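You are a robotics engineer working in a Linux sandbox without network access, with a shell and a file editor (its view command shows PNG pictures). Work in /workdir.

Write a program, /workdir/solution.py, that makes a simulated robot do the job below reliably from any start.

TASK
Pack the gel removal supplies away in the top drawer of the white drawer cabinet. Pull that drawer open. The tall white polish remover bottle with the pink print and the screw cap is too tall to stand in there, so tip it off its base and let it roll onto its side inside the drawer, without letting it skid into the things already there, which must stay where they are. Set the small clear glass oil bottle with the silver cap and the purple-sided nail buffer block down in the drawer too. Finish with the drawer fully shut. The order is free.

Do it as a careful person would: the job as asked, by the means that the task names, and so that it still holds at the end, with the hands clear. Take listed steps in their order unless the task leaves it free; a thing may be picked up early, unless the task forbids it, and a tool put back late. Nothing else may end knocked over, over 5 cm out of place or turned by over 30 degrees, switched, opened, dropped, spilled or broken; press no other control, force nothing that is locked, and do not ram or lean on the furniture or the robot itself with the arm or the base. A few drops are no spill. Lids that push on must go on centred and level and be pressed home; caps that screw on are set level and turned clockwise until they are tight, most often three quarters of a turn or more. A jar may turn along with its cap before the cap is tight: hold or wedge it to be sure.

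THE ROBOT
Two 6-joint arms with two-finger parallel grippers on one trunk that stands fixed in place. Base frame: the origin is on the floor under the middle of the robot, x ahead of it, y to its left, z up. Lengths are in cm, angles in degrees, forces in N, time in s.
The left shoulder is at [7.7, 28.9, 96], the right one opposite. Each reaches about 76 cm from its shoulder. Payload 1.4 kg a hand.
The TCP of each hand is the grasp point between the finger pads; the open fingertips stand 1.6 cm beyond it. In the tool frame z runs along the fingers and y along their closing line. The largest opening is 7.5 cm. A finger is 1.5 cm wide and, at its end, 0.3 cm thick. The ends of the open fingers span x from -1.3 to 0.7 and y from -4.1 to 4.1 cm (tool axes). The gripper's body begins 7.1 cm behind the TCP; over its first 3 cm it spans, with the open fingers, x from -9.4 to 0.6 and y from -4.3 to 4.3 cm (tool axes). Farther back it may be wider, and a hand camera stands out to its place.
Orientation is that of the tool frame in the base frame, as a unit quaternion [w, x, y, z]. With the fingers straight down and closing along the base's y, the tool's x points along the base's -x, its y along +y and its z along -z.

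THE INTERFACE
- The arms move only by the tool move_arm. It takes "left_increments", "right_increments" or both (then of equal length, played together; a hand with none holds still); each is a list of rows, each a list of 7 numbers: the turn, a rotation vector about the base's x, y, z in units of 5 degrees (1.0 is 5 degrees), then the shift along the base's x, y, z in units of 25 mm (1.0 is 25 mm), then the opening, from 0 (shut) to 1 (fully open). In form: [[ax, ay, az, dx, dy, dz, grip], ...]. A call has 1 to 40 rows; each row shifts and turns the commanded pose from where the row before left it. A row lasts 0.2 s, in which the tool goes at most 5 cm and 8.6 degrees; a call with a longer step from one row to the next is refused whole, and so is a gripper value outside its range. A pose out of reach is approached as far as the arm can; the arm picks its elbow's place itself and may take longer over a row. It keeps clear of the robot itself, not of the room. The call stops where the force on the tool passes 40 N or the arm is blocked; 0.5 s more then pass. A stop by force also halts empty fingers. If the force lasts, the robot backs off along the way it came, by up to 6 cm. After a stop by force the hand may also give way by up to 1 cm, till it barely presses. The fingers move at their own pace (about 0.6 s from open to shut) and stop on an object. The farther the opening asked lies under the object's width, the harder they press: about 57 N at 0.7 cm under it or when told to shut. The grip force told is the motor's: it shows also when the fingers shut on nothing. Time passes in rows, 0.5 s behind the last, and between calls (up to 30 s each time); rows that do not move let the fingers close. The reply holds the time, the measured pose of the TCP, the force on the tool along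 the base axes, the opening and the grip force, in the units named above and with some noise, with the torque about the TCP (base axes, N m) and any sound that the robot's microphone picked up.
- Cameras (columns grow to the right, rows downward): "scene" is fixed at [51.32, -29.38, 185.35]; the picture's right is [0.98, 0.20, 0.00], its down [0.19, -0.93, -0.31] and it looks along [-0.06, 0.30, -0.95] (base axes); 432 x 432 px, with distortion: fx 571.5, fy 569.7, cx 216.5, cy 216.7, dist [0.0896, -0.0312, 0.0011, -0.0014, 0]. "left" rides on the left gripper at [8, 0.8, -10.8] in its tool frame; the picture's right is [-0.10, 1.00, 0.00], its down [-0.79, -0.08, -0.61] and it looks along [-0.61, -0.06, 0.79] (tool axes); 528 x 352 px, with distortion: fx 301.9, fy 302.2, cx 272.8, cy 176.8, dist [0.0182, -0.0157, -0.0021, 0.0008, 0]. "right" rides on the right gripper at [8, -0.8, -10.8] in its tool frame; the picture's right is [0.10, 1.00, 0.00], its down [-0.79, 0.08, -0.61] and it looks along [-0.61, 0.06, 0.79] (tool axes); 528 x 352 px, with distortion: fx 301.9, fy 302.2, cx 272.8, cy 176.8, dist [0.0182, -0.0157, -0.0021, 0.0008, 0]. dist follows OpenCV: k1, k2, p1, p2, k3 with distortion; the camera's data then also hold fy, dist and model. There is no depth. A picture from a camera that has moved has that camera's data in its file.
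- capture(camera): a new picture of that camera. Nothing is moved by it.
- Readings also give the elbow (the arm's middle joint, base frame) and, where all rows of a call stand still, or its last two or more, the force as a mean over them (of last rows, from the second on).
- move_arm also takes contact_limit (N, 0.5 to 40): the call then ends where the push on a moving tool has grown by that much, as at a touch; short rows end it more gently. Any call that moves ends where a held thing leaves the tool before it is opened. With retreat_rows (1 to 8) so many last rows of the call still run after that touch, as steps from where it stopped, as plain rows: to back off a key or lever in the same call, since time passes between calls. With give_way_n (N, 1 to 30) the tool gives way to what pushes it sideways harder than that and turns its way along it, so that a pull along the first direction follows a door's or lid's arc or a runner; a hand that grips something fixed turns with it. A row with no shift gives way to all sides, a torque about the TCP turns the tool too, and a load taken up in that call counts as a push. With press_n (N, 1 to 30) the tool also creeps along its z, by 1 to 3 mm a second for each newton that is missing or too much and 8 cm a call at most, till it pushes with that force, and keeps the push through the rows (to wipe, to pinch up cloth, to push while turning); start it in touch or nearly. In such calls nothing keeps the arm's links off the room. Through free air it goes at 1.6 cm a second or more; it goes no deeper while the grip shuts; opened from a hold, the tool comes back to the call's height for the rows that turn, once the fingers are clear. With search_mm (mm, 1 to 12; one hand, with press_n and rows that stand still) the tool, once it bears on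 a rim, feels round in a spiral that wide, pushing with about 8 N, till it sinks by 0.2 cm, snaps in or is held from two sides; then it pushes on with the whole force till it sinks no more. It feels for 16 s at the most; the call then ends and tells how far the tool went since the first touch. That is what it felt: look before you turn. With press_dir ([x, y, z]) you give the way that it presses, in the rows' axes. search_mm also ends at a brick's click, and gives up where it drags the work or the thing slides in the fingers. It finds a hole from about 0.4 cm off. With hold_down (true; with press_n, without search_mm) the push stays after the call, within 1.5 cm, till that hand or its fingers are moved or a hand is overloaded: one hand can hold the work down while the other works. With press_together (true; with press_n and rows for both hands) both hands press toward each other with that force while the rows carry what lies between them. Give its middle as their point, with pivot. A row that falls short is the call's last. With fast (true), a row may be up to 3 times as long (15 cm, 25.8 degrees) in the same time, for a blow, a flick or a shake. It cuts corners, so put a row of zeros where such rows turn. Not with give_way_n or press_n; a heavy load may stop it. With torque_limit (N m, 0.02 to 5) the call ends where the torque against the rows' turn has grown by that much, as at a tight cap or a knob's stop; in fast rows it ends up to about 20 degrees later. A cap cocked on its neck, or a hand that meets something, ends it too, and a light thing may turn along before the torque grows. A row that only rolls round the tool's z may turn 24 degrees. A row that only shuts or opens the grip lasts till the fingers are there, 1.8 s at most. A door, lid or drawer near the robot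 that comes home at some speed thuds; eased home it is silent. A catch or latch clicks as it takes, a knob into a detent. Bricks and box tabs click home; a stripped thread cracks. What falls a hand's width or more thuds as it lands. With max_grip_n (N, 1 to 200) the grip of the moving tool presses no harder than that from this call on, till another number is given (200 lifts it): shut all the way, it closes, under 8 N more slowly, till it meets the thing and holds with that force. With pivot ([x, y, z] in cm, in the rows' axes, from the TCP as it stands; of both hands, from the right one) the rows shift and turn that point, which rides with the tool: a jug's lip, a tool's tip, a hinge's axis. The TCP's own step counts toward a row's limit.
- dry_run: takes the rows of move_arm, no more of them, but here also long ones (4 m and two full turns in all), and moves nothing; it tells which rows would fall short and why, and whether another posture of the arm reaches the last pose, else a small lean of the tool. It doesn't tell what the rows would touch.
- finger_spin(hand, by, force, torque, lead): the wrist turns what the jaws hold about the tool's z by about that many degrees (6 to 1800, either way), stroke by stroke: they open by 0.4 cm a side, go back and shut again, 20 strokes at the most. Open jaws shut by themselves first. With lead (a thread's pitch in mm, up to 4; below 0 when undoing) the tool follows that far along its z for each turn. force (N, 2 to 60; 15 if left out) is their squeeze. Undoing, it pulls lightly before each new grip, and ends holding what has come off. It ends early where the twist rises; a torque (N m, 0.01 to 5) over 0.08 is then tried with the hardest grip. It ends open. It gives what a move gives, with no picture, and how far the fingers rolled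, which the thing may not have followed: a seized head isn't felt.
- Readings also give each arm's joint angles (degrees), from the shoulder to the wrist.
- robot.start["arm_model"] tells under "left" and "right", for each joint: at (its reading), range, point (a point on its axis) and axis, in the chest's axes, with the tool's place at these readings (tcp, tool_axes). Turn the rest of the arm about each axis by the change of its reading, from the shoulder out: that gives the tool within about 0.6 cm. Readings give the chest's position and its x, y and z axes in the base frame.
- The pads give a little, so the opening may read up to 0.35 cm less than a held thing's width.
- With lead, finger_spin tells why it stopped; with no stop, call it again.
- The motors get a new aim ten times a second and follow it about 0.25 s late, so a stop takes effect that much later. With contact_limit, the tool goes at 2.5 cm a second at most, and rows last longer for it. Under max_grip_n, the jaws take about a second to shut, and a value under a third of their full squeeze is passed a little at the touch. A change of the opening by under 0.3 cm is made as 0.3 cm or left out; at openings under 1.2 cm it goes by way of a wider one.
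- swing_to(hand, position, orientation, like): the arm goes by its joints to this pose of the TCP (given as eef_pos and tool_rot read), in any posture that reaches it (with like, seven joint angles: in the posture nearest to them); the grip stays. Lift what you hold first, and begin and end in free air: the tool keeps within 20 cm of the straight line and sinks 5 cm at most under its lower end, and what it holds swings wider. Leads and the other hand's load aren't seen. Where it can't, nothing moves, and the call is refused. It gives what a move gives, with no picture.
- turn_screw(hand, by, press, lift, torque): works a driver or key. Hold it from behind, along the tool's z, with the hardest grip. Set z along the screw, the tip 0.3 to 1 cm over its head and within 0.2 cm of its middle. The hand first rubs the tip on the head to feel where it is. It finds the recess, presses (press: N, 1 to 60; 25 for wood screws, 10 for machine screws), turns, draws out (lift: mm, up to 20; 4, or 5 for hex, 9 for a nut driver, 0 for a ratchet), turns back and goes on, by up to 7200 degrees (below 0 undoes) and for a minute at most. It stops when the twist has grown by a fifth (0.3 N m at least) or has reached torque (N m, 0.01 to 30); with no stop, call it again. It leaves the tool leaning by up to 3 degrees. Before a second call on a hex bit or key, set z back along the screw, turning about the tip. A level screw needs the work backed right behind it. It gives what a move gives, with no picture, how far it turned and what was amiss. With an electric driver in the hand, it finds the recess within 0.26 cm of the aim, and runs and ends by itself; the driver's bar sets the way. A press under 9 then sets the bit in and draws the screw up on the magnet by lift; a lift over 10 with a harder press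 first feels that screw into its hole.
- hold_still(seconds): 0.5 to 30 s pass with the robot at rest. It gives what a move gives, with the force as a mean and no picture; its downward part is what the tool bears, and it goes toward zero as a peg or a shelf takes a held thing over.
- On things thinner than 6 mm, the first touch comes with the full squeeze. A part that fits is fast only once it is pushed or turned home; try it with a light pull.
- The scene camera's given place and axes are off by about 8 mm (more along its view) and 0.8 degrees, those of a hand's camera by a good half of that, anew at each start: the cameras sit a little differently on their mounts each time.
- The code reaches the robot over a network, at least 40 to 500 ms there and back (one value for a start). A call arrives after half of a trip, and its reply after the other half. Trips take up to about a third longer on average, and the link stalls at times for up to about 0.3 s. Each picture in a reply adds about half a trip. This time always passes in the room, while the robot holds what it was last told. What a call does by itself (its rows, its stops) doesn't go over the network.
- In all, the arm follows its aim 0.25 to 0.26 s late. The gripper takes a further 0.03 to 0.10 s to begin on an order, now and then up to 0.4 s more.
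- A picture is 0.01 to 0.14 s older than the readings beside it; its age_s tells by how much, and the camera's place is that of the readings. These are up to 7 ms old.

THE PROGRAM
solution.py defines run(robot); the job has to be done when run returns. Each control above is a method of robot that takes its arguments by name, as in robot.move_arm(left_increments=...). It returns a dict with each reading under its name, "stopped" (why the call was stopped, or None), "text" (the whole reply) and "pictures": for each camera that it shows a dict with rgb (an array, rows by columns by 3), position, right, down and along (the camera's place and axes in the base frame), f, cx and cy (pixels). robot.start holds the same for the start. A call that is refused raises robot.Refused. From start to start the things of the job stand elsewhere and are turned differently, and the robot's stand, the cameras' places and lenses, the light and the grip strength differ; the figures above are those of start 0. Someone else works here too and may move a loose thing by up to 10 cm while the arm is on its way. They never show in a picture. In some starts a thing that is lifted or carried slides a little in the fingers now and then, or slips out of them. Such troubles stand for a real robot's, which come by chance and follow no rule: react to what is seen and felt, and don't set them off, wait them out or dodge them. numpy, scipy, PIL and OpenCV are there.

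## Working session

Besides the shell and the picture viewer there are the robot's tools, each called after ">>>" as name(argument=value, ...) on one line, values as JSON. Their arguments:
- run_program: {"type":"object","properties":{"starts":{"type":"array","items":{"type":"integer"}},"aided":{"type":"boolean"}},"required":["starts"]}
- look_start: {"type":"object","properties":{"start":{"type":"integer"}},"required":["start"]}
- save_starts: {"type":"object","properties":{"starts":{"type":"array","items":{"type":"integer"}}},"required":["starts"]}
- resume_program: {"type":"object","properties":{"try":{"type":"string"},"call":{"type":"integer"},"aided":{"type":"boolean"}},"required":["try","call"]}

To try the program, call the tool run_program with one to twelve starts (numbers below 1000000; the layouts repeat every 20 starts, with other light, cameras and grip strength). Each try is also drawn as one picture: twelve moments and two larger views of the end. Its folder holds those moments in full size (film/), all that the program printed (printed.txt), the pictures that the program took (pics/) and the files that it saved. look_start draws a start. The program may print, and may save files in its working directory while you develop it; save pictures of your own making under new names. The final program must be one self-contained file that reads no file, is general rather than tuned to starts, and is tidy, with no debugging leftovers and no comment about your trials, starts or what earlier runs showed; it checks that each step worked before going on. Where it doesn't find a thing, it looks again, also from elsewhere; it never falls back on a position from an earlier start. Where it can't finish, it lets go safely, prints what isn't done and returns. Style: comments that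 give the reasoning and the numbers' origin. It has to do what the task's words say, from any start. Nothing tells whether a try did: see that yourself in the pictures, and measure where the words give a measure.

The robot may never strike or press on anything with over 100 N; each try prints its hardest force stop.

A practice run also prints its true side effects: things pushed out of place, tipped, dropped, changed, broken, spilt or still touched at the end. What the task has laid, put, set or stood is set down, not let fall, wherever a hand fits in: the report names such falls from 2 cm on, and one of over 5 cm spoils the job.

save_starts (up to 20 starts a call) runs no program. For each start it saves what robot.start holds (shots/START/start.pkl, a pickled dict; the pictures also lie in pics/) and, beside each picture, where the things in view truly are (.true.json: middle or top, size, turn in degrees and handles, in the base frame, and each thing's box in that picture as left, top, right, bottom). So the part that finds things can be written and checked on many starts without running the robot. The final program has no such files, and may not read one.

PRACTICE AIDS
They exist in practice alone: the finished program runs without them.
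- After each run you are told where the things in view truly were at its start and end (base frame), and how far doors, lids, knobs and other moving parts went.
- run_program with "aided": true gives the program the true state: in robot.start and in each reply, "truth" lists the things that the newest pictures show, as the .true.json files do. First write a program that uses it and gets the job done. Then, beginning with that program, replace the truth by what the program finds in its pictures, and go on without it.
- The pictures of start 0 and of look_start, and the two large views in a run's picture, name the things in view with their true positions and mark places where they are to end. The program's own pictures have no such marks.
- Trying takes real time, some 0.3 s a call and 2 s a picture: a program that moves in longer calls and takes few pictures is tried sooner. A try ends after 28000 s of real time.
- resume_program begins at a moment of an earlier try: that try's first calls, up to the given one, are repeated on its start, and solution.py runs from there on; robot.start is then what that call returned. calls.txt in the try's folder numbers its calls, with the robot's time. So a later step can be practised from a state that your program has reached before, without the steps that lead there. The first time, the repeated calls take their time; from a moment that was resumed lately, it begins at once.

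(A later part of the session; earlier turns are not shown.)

View /workdir/view/a.png

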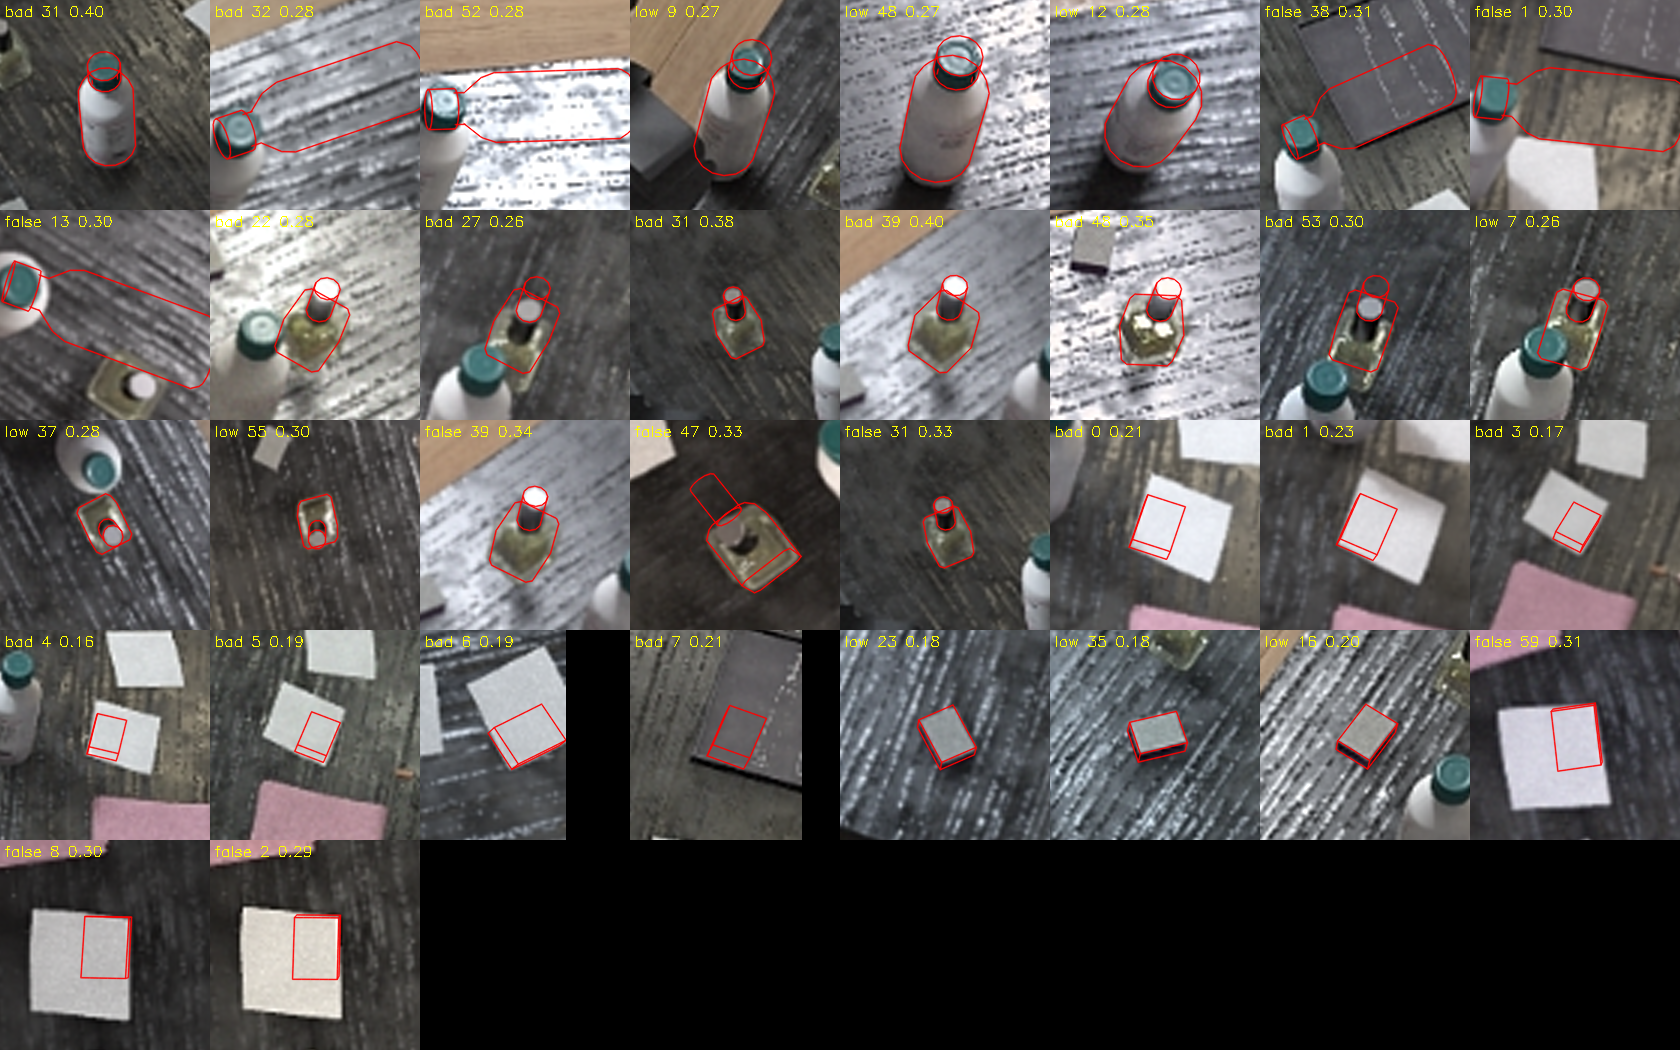

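```bash
cd /workdir && wc -l src/*.py dev/*.py && cat src/10_geometry.py src/15_camera.py
```

```text
    73 src/10_geometry.py
    55 src/15_camera.py
   103 src/20_arm.py
   134 src/30_room.py
   230 src/40_body.py
   190 src/50_sight.py
    98 src/52_furniture.py
    64 src/55_find.py
   297 src/60_plans.py
    89 dev/aided1.py
   145 dev/aided2.py
     3 dev/build.py
    25 dev/c1.py
     9 dev/c2.py
    22 dev/cam.py
    10 dev/data.py
    26 dev/e1.py
    30 dev/e2.py
     8 dev/e3.py
    29 dev/e4.py
    17 dev/e5.py
    16 dev/e6.py
     7 dev/e7.py
    16 dev/f1.py
    37 dev/f2.py
    10 dev/f3.py
    18 dev/f4.py
    29 dev/f5.py
    31 dev/f6.py
    35 dev/f7.py
    37 dev/g1.py
    19 dev/g2.py
    40 dev/g3.py
    30 dev/h1.py
    44 dev/kin.py
     7 dev/m1.py
    18 dev/m2.py
    18 dev/m3.py
     9 dev/m4.py
    32 dev/mot.py
    96 dev/old_fit.py
    15 dev/p15.py
    37 dev/plan_test.py
    11 dev/pt2.py
    11 dev/res.py
    17 dev/t1.py
    22 dev/t10.py
    15 dev/t11.py
    23 dev/t12.py
     8 dev/t2.py
    12 dev/t3.py
    15 dev/t4.py
    58 dev/t5.py
    21 dev/t6.py
    33 dev/t7.py
    17 dev/t8.py
    22 dev/t9.py
    12 dev/v1.py
    15 dev/v2.py
     6 dev/v3.py
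    64 dev/v4.py
     6 dev/v5.py
    48 dev/vis.py
  2694 total
import copy
import itertools

import cv2
import numpy as np
from scipy.ndimage import gaussian_filter, map_coordinates
from scipy.optimize import least_squares
from scipy.spatial.transform import Rotation

# --------------------------------------------------------------------------
# Geometry.  Lengths are in cm and angles in degrees throughout.
# --------------------------------------------------------------------------

UP = np.array([0.0, 0.0, 1.0])
HANDS = ("left", "right")


def unit(v):
    v = np.asarray(v, float)
    return v / np.linalg.norm(v, axis=-1, keepdims=True)


def turn(axis, angle):
    """Rotation matrices about the axis 0, 1 or 2 (x, y, z); angle may be an array."""
    a = np.radians(np.asarray(angle, float))
    i, j = (axis + 1) % 3, (axis + 2) % 3
    R = np.zeros(a.shape + (3, 3))
    R[..., axis, axis] = 1
    R[..., i, i] = R[..., j, j] = np.cos(a)
    R[..., j, i] = np.sin(a)
    R[..., i, j] = -np.sin(a)
    return R


def from_rotvec(v):
    return Rotation.from_rotvec(np.array(v, float), degrees=True).as_matrix()


def to_rotvec(R):
    return Rotation.from_matrix(R).as_rotvec(degrees=True)


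def apply(R, v):
    """R @ v over stacks of matrices and vectors."""
    return (R @ np.asarray(v, float)[..., None])[..., 0]


def heading(angle):
    a = np.radians(angle)
    return np.stack([np.cos(a), np.sin(a), np.zeros_like(a)], -1)


def bearing(v):
    return np.degrees(np.arctan2(v[..., 1], v[..., 0]))


def wrap(angle, period=360.0):
    return (angle + period / 2) % period - period / 2


def leaning(tilt, towards, roll=0.0):
    """Tool whose fingers point down, swung by tilt towards a compass bearing.

    Without roll the fingers close along a level line and the camera trails.
    """
    return turn(2, towards) @ turn(1, 180.0 - np.asarray(tilt, float)) @ turn(2, roll)


def grid(*axes):
    """All combinations of the given values, as one flat array per axis."""
    return [g.ravel() for g in np.meshgrid(*[np.asarray(a, float) for a in axes], indexing="ij")]


class View:
    """A picture with its camera: where points show, and what pixels look at."""

    def __init__(self, picture):
        self.rgb = np.asarray(picture["rgb"])
        self.eye = np.array(picture["position"], float)
        self.axes = Rotation.from_matrix(np.c_[picture["right"], picture["down"], picture["along"]]).as_matrix()
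        self.focal = np.array([picture["f"], picture.get("fy", picture["f"])], float)
        self.middle = np.array([picture["cx"], picture["cy"]], float)
        self.dist = np.array(picture.get("dist", np.zeros(5)), float)
        self.clear = np.ones(self.rgb.shape[:2], bool)      # False where the own fingers hide the room

    def moved(self, R, about, shift=0.0):
        """The same picture, had the camera been turned about a point and shifted."""
        view = copy.copy(self)
        view.eye, view.axes = about + R @ (self.eye - about) + shift, R @ self.axes
        return view

    def project(self, points):
        """Pixels of points; those behind the camera or far to its side land well outside the picture."""
        local = (np.asarray(points, float) - self.eye) @ self.axes
        x, y = np.moveaxis(np.clip(local[..., :2] / np.maximum(local[..., 2:], 1e-3), -1.3, 1.3), -1, 0)
        k1, k2, p1, p2, k3 = self.dist
        r2 = np.minimum(x * x + y * y, 1.5)
        gain = 1 + r2 * (k1 + r2 * (k2 + r2 * k3))
        bent = [x * gain + 2 * p1 * x * y + p2 * (r2 + 2 * x * x), y * gain + p1 * (r2 + 2 * y * y) + 2 * p2 * x * y]
        return np.stack(bent, -1) * self.focal + self.middle

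    def at_height(self, pixels, z):
        """Where the pixels' rays come down to a height."""
        pixels = np.asarray(pixels, float)
        flat = ((pixels - self.middle) / self.focal).reshape(-1, 1, 2)
        flat = cv2.undistortPoints(flat, np.eye(3), self.dist).reshape(pixels.shape)
        ray = np.concatenate([flat, np.ones_like(flat[..., :1])], -1) @ self.axes.T
        return self.eye + ray * (z - self.eye[2]) / np.minimum(ray[..., 2:], -1e-3)

    def sample(self, image, pixels):
        """Interpolated values of an image at pixels, 0 outside."""
        flat = np.asarray(pixels, np.float32).reshape(-1, 2)
        rows = np.concatenate([flat, np.zeros((1024 - len(flat) % 1024, 2), np.float32)]).reshape(-1, 1024, 2)
        values = cv2.remap(image, rows, None, cv2.INTER_LINEAR).reshape((-1,) + image.shape[2:])
        return values[:len(flat)].reshape(np.shape(pixels)[:-1] + image.shape[2:])

    def shows(self, pixels):
        return self.sample(self.clear.astype(np.float32), pixels) > 0.99

    def hide(self, points, margin):
        """Mark a convex body's outline, widened by so many pixels, as not showing the room."""
        mask = np.zeros(self.clear.shape, np.uint8)
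        hull = cv2.convexHull(self.project(points).round().astype(np.int32))
        cv2.fillConvexPoly(mask, hull, 1)
        cv2.polylines(mask, [hull], True, 1, 2 * margin + 1)
        self.clear = self.clear & (mask == 0)
```

```bash
cd /workdir && cat src/20_arm.py src/30_room.py
```

```text
# --------------------------------------------------------------------------
# The arms.  Link lengths are those of robot.start["arm_model"].
# --------------------------------------------------------------------------

SHOULDER_Z = 96.0
SHOULDER_OUT = 2.0                          # from the first joint's axis to the second's
UPPER_ARM = 26.4
FOREARM = np.hypot(24.5, 6.0)
FOREARM_KINK = np.degrees(np.arctan2(6.0, 24.5))
WRIST_LINK = 7.4
WRIST_TO_TCP = np.array([4.4, 0.0, 16.63])  # tool axes
FLANGE = turn(1, 90.0)                      # the tool's axes with the arm pointing ahead

# Joints as used here: bearing, shoulder, elbow, wrist pitch, wrist swing, roll.
# The elbow stays 15 degrees short of straight, where the arm would lose control of its reach.
JOINT_LOW = np.array([-140.0, -88.0, FOREARM_KINK + 15.0, -88.0, -88.0, -118.0])
JOINT_HIGH = np.array([140.0, 118.0, 175.0, 88.0, 88.0, 118.0])


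# A finger's corners in the tool's frame: x, z and how thick it is there.
FINGER = [(-1.3, 1.6, 0.3), (0.7, 1.6, 0.3), (0.7, -5.2, 2.6), (0.7, -7.1, 2.6), (-9.4, -5.2, 2.6), (-9.4, -7.1, 2.6)]


def finger_bodies(gap):
    """The corners of the two fingers and of the palm (tool frame)."""
    fingers = [[(x, s * (gap / 2 + y), z) for x, z, thick in FINGER for y in (0, thick)] for s in (-1, 1)]
    return [np.array(f) for f in fingers] + [np.stack(grid((-9.4, 0.6), (-6.5, 6.5), (-6.7, -8.0)), -1)]


class Arm:
    """Closed-form kinematics of one arm, over stacks of poses (base frame)."""

    def __init__(self, start, hand):
        self.hand = hand
        self.side = 1.0 if hand == "left" else -1.0
        foot = np.add(start["arm_model"][hand]["point"][0], start["chest position"])
        self.foot = np.array([foot[0], foot[1], SHOULDER_Z])

    def forward(self, q):
        """TCP, tool axes, and the points shoulder, elbow, wrist pitch axis, wrist."""
        q = np.asarray(q, float)
        out = heading(q[..., 0])

        def link(length, from_vertical):
            a = np.radians(from_vertical)[..., None]
            return length * (np.sin(a) * out + np.cos(a) * UP)

        pitch = q[..., 1] + q[..., 2] + q[..., 3]
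        shoulder = self.foot + SHOULDER_OUT * out
        elbow = shoulder + link(UPPER_ARM, q[..., 1])
        knuckle = elbow + link(FOREARM, q[..., 1] + q[..., 2] - FOREARM_KINK)
        wrist = knuckle + link(WRIST_LINK, pitch)
        R = turn(2, q[..., 0]) @ turn(1, pitch - 90) @ turn(2, q[..., 4]) @ turn(0, q[..., 5]) @ FLANGE
        return wrist + R @ WRIST_TO_TCP, R, (shoulder, elbow, knuckle, wrist)

    def inverse(self, p, R):
        """Joints for a pose, and how many degrees they stay inside their limits (below 0: out of reach)."""
        wrist = p - R @ WRIST_TO_TCP - self.foot
        way = bearing(wrist)
        M = turn(2, -way) @ R @ FLANGE.T
        swing = np.degrees(np.arcsin(np.clip(M[..., 1, 0], -1, 1)))
        droop = np.arctan2(-M[..., 2, 0], M[..., 0, 0])
        roll = np.degrees(np.arctan2(-M[..., 1, 2], M[..., 1, 1]))
        x = np.hypot(wrist[..., 0], wrist[..., 1]) - SHOULDER_OUT - WRIST_LINK * np.cos(droop)
        z = wrist[..., 2] + WRIST_LINK * np.sin(droop)
        cosine = (x * x + z * z - UPPER_ARM ** 2 - FOREARM ** 2) / (2 * UPPER_ARM * FOREARM)
        bend = np.arccos(np.clip(cosine, -1, 1))
        lift = np.degrees(np.arctan2(x, z) - np.arctan2(FOREARM * np.sin(bend), UPPER_ARM + FOREARM * np.cos(bend)))
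        elbow = np.degrees(bend) + FOREARM_KINK
        pitch = wrap(np.degrees(droop) + 90 - lift - elbow)
        q = np.stack(np.broadcast_arrays(way, lift, elbow, pitch, swing, roll), -1)
        return q, np.minimum(q - JOINT_LOW, JOINT_HIGH - q).min(-1)

    def balls(self, q, gap):
        """The arm as balls: centres, radii, and how many of the first ones are fingertips.

        The hand's measures are those of the data sheet and of its outline in the cameras.
        """
        p, R, (shoulder, elbow, knuckle, wrist) = self.forward(q)
        tips, hand = [], []
        for s in (-1, 1):
            y = s * gap / 2
            tips += [(x, y + s * 0.2, 1.3, 0.3) for x in (-1.0, 0.4)]
            tips += [(x, y + s * 0.35, 0.0, 0.4) for x in (-2.2, -1.0, 0.3)]
            hand += [(x, y + s * 0.6, -2.0, 0.7) for x in (-3.7, -1.9, 0.0)]
            hand += [(x, y + s * 0.9, -4.3, 1.0) for x in (-6.0, -3.2, -0.3)]
            hand += [(x, y + s * 1.2, -6.4, 1.4) for x in (-8.3, -5.6, -3.0, -0.6)]
        hand += [(x, y, -8.7, 1.6) for x in (-7.9, -4.4, -0.9) for y in (-3.0, 0.0, 3.0)]
        hand += [(-4.4, 0.0, z, 3.1) for z in (-11.5, -14.5, -17.5)]
        hand += [(x, 0.0, -12.0, 0.7) for x in (0.5, 2.0, 3.5, 5.0, 6.5)]      # the camera's stalk
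        hand += [(8.7, 0.8 * self.side, -11.7, 1.9)]                            # the camera
        local = np.array(tips + hand)
        centres = [p[..., None, :] + local[:, :3] @ np.swapaxes(R, -1, -2)]
        radii = list(local[:, 3])
        motor = np.cross(unit(wrist - knuckle), np.cross(UP, heading(np.asarray(q)[..., 0])))
        links = [(wrist + 6.8 * motor, 4.3), (knuckle + 3.0 * motor, 4.0)]
        links += [(knuckle + f * (elbow - knuckle), 4.2) for f in np.linspace(0, 1, 6)]
        links += [(elbow + f * (shoulder - elbow), 4.2) for f in (0.2, 0.4)]
        centres += [c[..., None, :] for c, _ in links]
        radii += [r for _, r in links]
        return np.concatenate(centres, -2), np.array(radii), len(tips)


# --------------------------------------------------------------------------
# The furniture, in the room's frame: the origin is on the floor under the
# middle of the shut top drawer's handle, u runs into the cabinet, v to its
# left.  The measures were taken from pictures of the furniture; where it
# stands is found anew in every run.
# --------------------------------------------------------------------------

HANDLE_Z = 60.7
FRONT_U = 4.3               # the cabinet's front, behind the handle's bar
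CABINET_HALF = 18.0
CABINET_Z = 67.9
GAP_TOP_Z = 65.9            # the dark gap over the top drawer; five more drawers follow
GAP_PITCH = 10.6
GAP_HALF = 15.65            # the gaps beside the drawers
INSIDE_U = 6.0              # the inside of the shut drawer begins here
INSIDE_LENGTH = 44.0
INSIDE_HALF = 14.0
DRAWER_Z = 56.55
DRAWER_RIM_Z = 64.0
DESK_Z = 76.0
DESK_U = -27.0              # the desk's front edge
DESK_V = 22.7               # its edge beside the cabinet
WALL_V = -56.0

# The robot's shoulder plate, pedestal and mast (base frame: x, y and z ranges), as dry_run bounds them.
TRUNK = [(-6, 16.3, -42.5, 42.5, 79.6, 90), (0, 10, -6.5, 6.5, 0, 80), (-5, 1, -3, 3, 90, 150)]


class Box:
    """An upright box, turned by yaw about the vertical (base frame)."""

    def __init__(self, centre, size, yaw=0.0):
        self.centre = np.array(centre, float)
        self.half = np.array(size, float) / 2
        self.yaw = float(yaw)

    def distance(self, points):
        """Signed distance of points from the box."""
        d = np.abs((points - self.centre) @ turn(2, self.yaw)) - self.half
        return np.sqrt((np.maximum(d, 0) ** 2).sum(-1)) + np.minimum(d.max(-1), 0)


class Room:
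    """Where the furniture stands, how far the drawer is out, and what lies about."""

    def __init__(self, origin, yaw):
        self.origin = np.array([origin[0], origin[1], 0.0])
        self.yaw = float(yaw)
        self.pull = 0.0
        self.things = {}        # the three things to pack, by name
        self.contents = []      # boxes round what was in the drawer already

    @property
    def axes(self):
        return turn(2, self.yaw)

    def to_base(self, points):
        return np.asarray(points, float) @ self.axes.T + self.origin

    def to_room(self, points):
        return (np.asarray(points, float) - self.origin) @ self.axes

    def box(self, *ranges):
        low, high = np.array(ranges[0::2], float), np.array(ranges[1::2], float)
        return Box(self.to_base((low + high) / 2), high - low, self.yaw)

    def supports(self):
        """What things stand on.  Fingertips have to come close to these."""
        return [self.box(DESK_U, 60, DESK_V, 160, 0, DESK_Z),
                self.box(1, 60, DESK_V + 3, 160, 0, DESK_Z + 2.5),      # towel, wipes and drill lie back there
                self.box(INSIDE_U - self.pull, 10, -INSIDE_HALF, INSIDE_HALF, 55.5, DRAWER_Z)]

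    def drawer_parts(self):
        front = FRONT_U - self.pull
        return [self.box(front, INSIDE_U - self.pull, -GAP_HALF, GAP_HALF, 55.5, GAP_TOP_Z),
                self.box(front - 4.4, front, -6.3, 6.3, HANDLE_Z - 0.6, HANDLE_Z + 0.8),
                self.box(front, 10, INSIDE_HALF, INSIDE_HALF + 0.6, 55.5, DRAWER_RIM_Z),
                self.box(front, 10, -INSIDE_HALF - 0.6, -INSIDE_HALF, 55.5, DRAWER_RIM_Z)]

    def fixtures(self):
        return [self.box(FRONT_U, 55, -CABINET_HALF, CABINET_HALF, 0, CABINET_Z),
                self.box(FRONT_U + 2.5, 55, -CABINET_HALF, CABINET_HALF, 0, CABINET_Z + 4),  # with its towels
                self.box(-0.6, FRONT_U, -6.3, 6.3, 0, HANDLE_Z - GAP_PITCH + 1),             # the lower handles
                self.box(-200, 200, WALL_V - 10, WALL_V, 0, 250),
                *[Box(np.add(t[0::2], t[1::2]) / 2, np.subtract(t[1::2], t[0::2])) for t in TRUNK]]

    def obstacles(self, without=()):
        """All but the supports.  without may name things, and "drawer" for its moving parts."""
        boxes = self.fixtures() + [t.box() for name, t in self.things.items() if name not in without]
        return boxes if "drawer" in without else boxes + self.drawer_parts() + self.contents

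    def in_drawer(self, point):
        u, v, z = self.to_room(point)
        return abs(v) < INSIDE_HALF and 0 < u + self.pull - INSIDE_U < INSIDE_LENGTH and DRAWER_Z < z < GAP_TOP_Z


# --------------------------------------------------------------------------
# The things to pack.  A thing's own z runs from its base to its top.
# --------------------------------------------------------------------------

REMOVER, OIL, BUFFER = "polish remover bottle", "oil bottle", "nail buffer"
SIZE = {REMOVER: (4.8, 4.8, 13.6), OIL: (3.5, 3.5, 7.2), BUFFER: (3.6, 2.7, 1.3)}


class Thing:
    """One of the three things: the middle of its bounding box and its own axes (base frame)."""

    def __init__(self, name, centre, axes):
        self.name = name
        self.size = np.array(SIZE[name])
        self.centre = np.array(centre, float)
        self.axes = np.array(axes, float)

    @property
    def lying(self):
        return self.name != BUFFER and self.axes[2, 2] < 0.7

    @property
    def height(self):
        return self.size[np.abs(self.axes[2]).argmax()]

    def box(self):
        standing = np.abs(self.axes[2]).argmax()
        a, b = [i for i in range(3) if i != standing]
        return Box(self.centre, self.size[[a, b, standing]], bearing(self.axes[:, a]))

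    def balls(self):
        """Centres (base frame) and radii of balls that cover the thing."""
        radius = np.hypot(*self.size[:2]) / 2 if self.name != REMOVER else self.size[0] / 2 + 0.3
        reach = max(self.size[2] / 2 - radius / 2, 0)
        along = np.linspace(-reach, reach, 1 + int(2 * reach / radius))
        return self.centre + along[:, None] * self.axes[:, 2], np.full(len(along), radius)
```

```bash
cd /workdir && cat src/40_body.py
```

```text
# --------------------------------------------------------------------------
# Moving.
# --------------------------------------------------------------------------

FULL_GAP = 7.5
ROW_SHIFT, ROW_TURN = 2.5, 5.0      # the units of move_arm's rows
MAX_ROWS = 40
# Friction leaves each joint this far behind its command; measured by swinging the joints to and fro.
DEAD_BAND = np.array([0.2, 0.65, 0.35, 0.3, 0.3, 0.3])
PARK = {"left": np.array([25.0, -5.0, 110.0, 50.0, 0.0, 0.0]),
        "right": np.array([-25.0, -5.0, 110.0, 50.0, 0.0, 0.0])}


class Trouble(Exception):
    """A step didn't come out as it should."""


def paced(p, R, speed):
    """A path's poses at the ends of rows of 0.2 s; a turn of 2 degrees counts like a shift of 1 cm."""
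    turns = to_rotvec(R[1:] @ np.swapaxes(R[:-1], 1, 2))
    length = np.maximum(np.linalg.norm(np.diff(p, axis=0), axis=1), np.linalg.norm(turns, axis=1) / 2) + 1e-6
    gone = np.r_[0, np.cumsum(length)]
    count = int(np.ceil(gone[-1] / (0.2 * speed))) + 2
    pace = np.minimum(np.minimum(np.arange(1, count + 1), np.arange(count, 0, -1)), 3.0)
    marks = np.r_[0, np.cumsum(pace)] / pace.sum() * gone[-1]
    leg = np.clip(np.searchsorted(gone, marks) - 1, 0, len(length) - 1)
    part = ((marks - gone[leg]) / length[leg])[:, None]
    return p[leg] + part * (p[leg + 1] - p[leg]), from_rotvec(part * turns[leg]) @ R[leg]


class Hand:
    """One arm: where it is, what it would hit, and moves along planned paths.

    The joints are soft, so the tool rests a little off its command (aim).  Each
    joint is led by its dead band, and what is left over in free air (slack) is
    learnt and aimed off.  The softness also makes touching safe: the tool presses
    with about 4 N for each cm that its aim lies beyond what it touches.
    """

    def __init__(self, robot, name, readings):
        self.robot = robot
        self.name = name
        self.readings = readings        # the latest reply, shared between the hands
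        self.arm = Arm(robot.start, name)
        self.aim = self.read_pose()
        self.slack = np.zeros(6)        # aim less reading in free air: shift and rotation vector
        self.skew = np.zeros(3)         # true less read orientation, about the wrist's axes
        self.opening = FULL_GAP
        self.load = None                # what is held: name, its centre and axes in the tool's frame
        self.other = None
        self.room = None
        # The camera in the tool's frame, with the open fingers in its picture.
        p, R = self.aim
        self.camera = View(robot.start["pictures"][name]).moved(R.T, p, -p)
        for body in finger_bodies(FULL_GAP):
            self.camera.hide(body, 12)

    # ---- state

    def read(self, key):
        return self.readings[f"{self.name}_{key}"]

    def read_pose(self):
        w, x, y, z = self.read("tool_rot")
        return np.array(self.read("eef_pos"), float), Rotation.from_quat([x, y, z, w]).as_matrix()

    def joints(self):
        return self.arm.inverse(*self.read_pose())[0]

    def wrist_axes(self, p, R):
        """The tool's axes without the last joint's roll; the wrist's play turns about these."""
        return R @ turn(2, -self.arm.inverse(p, R)[0][..., 5])

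    def pose(self):
        """Where the tool truly is, as far as known."""
        p, R = self.read_pose()
        return p, from_rotvec(self.wrist_axes(p, R) @ self.skew) @ R

    def held(self):
        """The thing in the fingers, where it is now."""
        name, centre, axes = self.load
        p, R = self.pose()
        return Thing(name, p + R @ centre, R @ axes)

    # ---- planning

    def clearance(self, q, gap, without=(), graze=False, now=False):
        """Least distance of the arm from everything else, for a stack of joint positions.

        With graze the fingers may come down close to the desk or the drawer's floor.  Plans
        count on an empty hand and the other arm parked; with now, both are taken as they are.
        """
        centres, radii, tips = self.arm.balls(q, gap)
        if now and self.load:
            p, R, _ = self.arm.forward(q)
            local, more = Thing(*self.load).balls()
            centres = np.concatenate([centres, p[..., None, :] + local @ np.swapaxes(R, -1, -2)], -2)
            radii = np.r_[radii, more]
        leeway = np.where(np.arange(len(radii)) < tips, 3.0, 0.5) if graze else 0.0
        near = np.min([b.distance(centres) for b in self.room.supports()], 0) + leeway
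        for box in self.room.obstacles(without):
            near = np.minimum(near, box.distance(centres))
        theirs, their_radii, _ = self.other.arm.balls(self.other.joints() if now else PARK[self.other.name], FULL_GAP)
        for c, r in zip(theirs[their_radii > 1.5][::2], their_radii[their_radii > 1.5][::2]):
            near = np.minimum(near, np.linalg.norm(centres - c, axis=-1) - r - 4.0)
        return (near - radii).min(-1)

    def quality(self, p, R, gap, **kind):
        """How well poses can be taken, in cm of clearance; 3 degrees short of a joint's limit count as 1 cm."""
        if not len(p):
            return np.zeros(0)
        q, margin = self.arm.inverse(p, R)
        value = np.array(margin / 3.0)
        reached = value > 0
        if reached.any():
            value[reached] = np.minimum(value[reached], self.clearance(q[reached], gap, **kind))
        return value

    def route(self, goal):
        """A path through the joints' space, by two points on the way, that keeps well clear of everything."""
        start = self.joints()
        rng = np.random.default_rng(0)
        share = np.linspace(0, 1, 9)[1:, None]
        ends = self.clearance(np.array([start, goal]), self.opening, now=True)
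        for count, spread in ((1, 0.0), (150, 12.0), (600, 35.0)):
            at = np.sort(rng.uniform(0, 1, (count, 2, 1)), 1)
            vias = start + at * (goal - start) + spread * rng.normal(size=(count, 2, 6)) * [0.7, 1, 1, 1, 0.5, 0.5]
            vias[..., 1] -= spread * rng.uniform(0, 2, (count, 1))       # a shoulder that leans back lifts the hand
            vias = np.clip(vias, JOINT_LOW + 3, JOINT_HIGH - 3)
            stops = [np.broadcast_to(start, (count, 6)), vias[:, 0], vias[:, 1], np.broadcast_to(goal, (count, 6))]
            q = np.concatenate([a[:, None] + share * (b - a)[:, None] for a, b in zip(stops, stops[1:])], 1)
            free = self.clearance(q, self.opening, now=True)
            steps = np.abs(np.diff(q, axis=1, prepend=stops[0][:, None])) @ [1, 1, 0.8, 0.4, 0.3, 0.2]
            cost = (steps * (1 + np.maximum(4.0 - free, 0) ** 2)).sum(1)
            passable = free.min(1) > min(1.5, ends.min() - 0.3)
            if passable.any() and (spread or free.min() > min(4.0, ends.min() - 0.1)):
                best = np.where(passable, cost, np.inf).argmin()
                return np.concatenate([np.linspace(a[best], b[best], 20) for a, b in zip(stops, stops[1:])])
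        raise Trouble(f"the {self.name} arm finds no free way")

    # ---- moving

    def send(self, rows, **options):
        """Play rows of (turn, shift); returns why they were stopped, or None."""
        grip = float(np.clip(self.opening / FULL_GAP, 0, 1))
        rows = np.reshape(rows, (-1, 6))
        for first in range(0, len(rows), MAX_ROWS):
            part = rows[first:first + MAX_ROWS]
            scaled = [[*map(float, r[:3] / ROW_TURN), *map(float, r[3:] / ROW_SHIFT), grip] for r in part]
            reply = self.robot.move_arm(**{f"{self.name}_increments": scaled}, **options)
            self.readings.update(reply)
            short = "out of reach" in reply["text"]
            if reply["stopped"] or short:
                # Either way the robot drops the rest of the command and holds where it is.
                self.aim = self.read_pose()
                return reply["stopped"] or "out of reach"
            p, R = self.aim
            for r in part:
                p, R = p + r[3:], from_rotvec(r[:3]) @ R
            self.aim = p, R
        return None

    def follow(self, p, R, speed, strain=0.0):
        """Take the tool through true poses at a speed in cm/s, easing in and out.

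        strain is a shift of the aim that is there from the first row on, to keep up a push.
        """
        p, R = np.reshape(p, (-1, 3)), np.reshape(R, (-1, 3, 3))
        R = from_rotvec(-self.wrist_axes(p, R) @ self.skew) @ R
        p, R = (np.concatenate([[now], ahead]) for now, ahead in zip(self.read_pose(), (p, R)))
        p, R = paced(p, R, speed)

        q = self.arm.inverse(p, R)[0]
        lead = np.zeros_like(q)
        for i, step in enumerate(np.diff(q, axis=0)):
            lead[i + 1] = np.clip(lead[i] + 4.0 * step, -DEAD_BAND, DEAD_BAND)
        (p0, R0, _), (p1, R1, _) = self.arm.forward(q), self.arm.forward(q + lead)
        p = p + p1 - p0 + self.slack[:3] + strain
        R = from_rotvec(self.slack[3:]) @ R1 @ np.swapaxes(R0, 1, 2) @ R

        # The old aim may lie some way off; it is blended into the path in steps of about 0.7 cm.
        shift, twist = self.aim[0] - p[0], to_rotvec(self.aim[1] @ R[0].T)
        count = int(max(np.linalg.norm(shift), np.linalg.norm(twist) / 2) / 0.7) + 1
        index = np.maximum(np.arange(1 - count, len(p)), 0)
        left = np.clip(1 - np.arange(len(index)) / count, 0, 1)[:, None]
        p, R = p[index] + left * shift, from_rotvec(left * twist) @ R[index]
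        return self.send(np.c_[to_rotvec(R[1:] @ np.swapaxes(R[:-1], 1, 2)), np.diff(p, axis=0)])

    def glide(self, p, R, speed):
        """Follow poses through free air, and learn the slack from where the tool comes to rest."""
        stopped = self.follow(p, R, speed)
        if stopped:
            raise Trouble(f"the {self.name} arm was stopped: {stopped}")
        there, axes = self.pose()
        miss = np.r_[np.reshape(p, (-1, 3))[-1] - there, to_rotvec(np.reshape(R, (-1, 3, 3))[-1] @ axes.T)]
        limit = np.repeat([2.0, 4.0], 3)
        self.slack = np.clip(self.slack + 0.7 * miss, -limit, limit)
        return np.linalg.norm(miss[:3])

    def move(self, p, R=None, speed=8.0, within=np.inf):
        """Straight through free air, and again till the tool is within so many cm."""
        R = self.pose()[1] if R is None else R
        for attempt in range(3):
            if self.glide(p, R, speed) < within:
                break

    def travel(self, p, R):
        """To a pose by a free way.  Only one arm works at a time."""
        self.other.park()
        self.travel_joints(self.arm.inverse(p, R)[0])

    def travel_joints(self, goal):
        p, R, _ = self.arm.forward(self.route(goal))
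        self.glide(p[1:], R[1:], 13.0 if self.load else 18.0)

    def park(self):
        if np.abs(PARK[self.name] - self.joints()).max() > 10:
            self.travel_joints(PARK[self.name])

    def fingers(self, opening, force=None):
        """Open or shut the fingers, and wait for them."""
        self.opening = opening
        self.send(np.zeros((3, 6)), **({"max_grip_n": force} if force else {}))
        return self.read("finger_gap")

    def relax(self):
        """Take the strain off: aim at where the tool is, so that it doesn't jump when it comes free."""
        self.follow(*self.pose(), 8.0)
```

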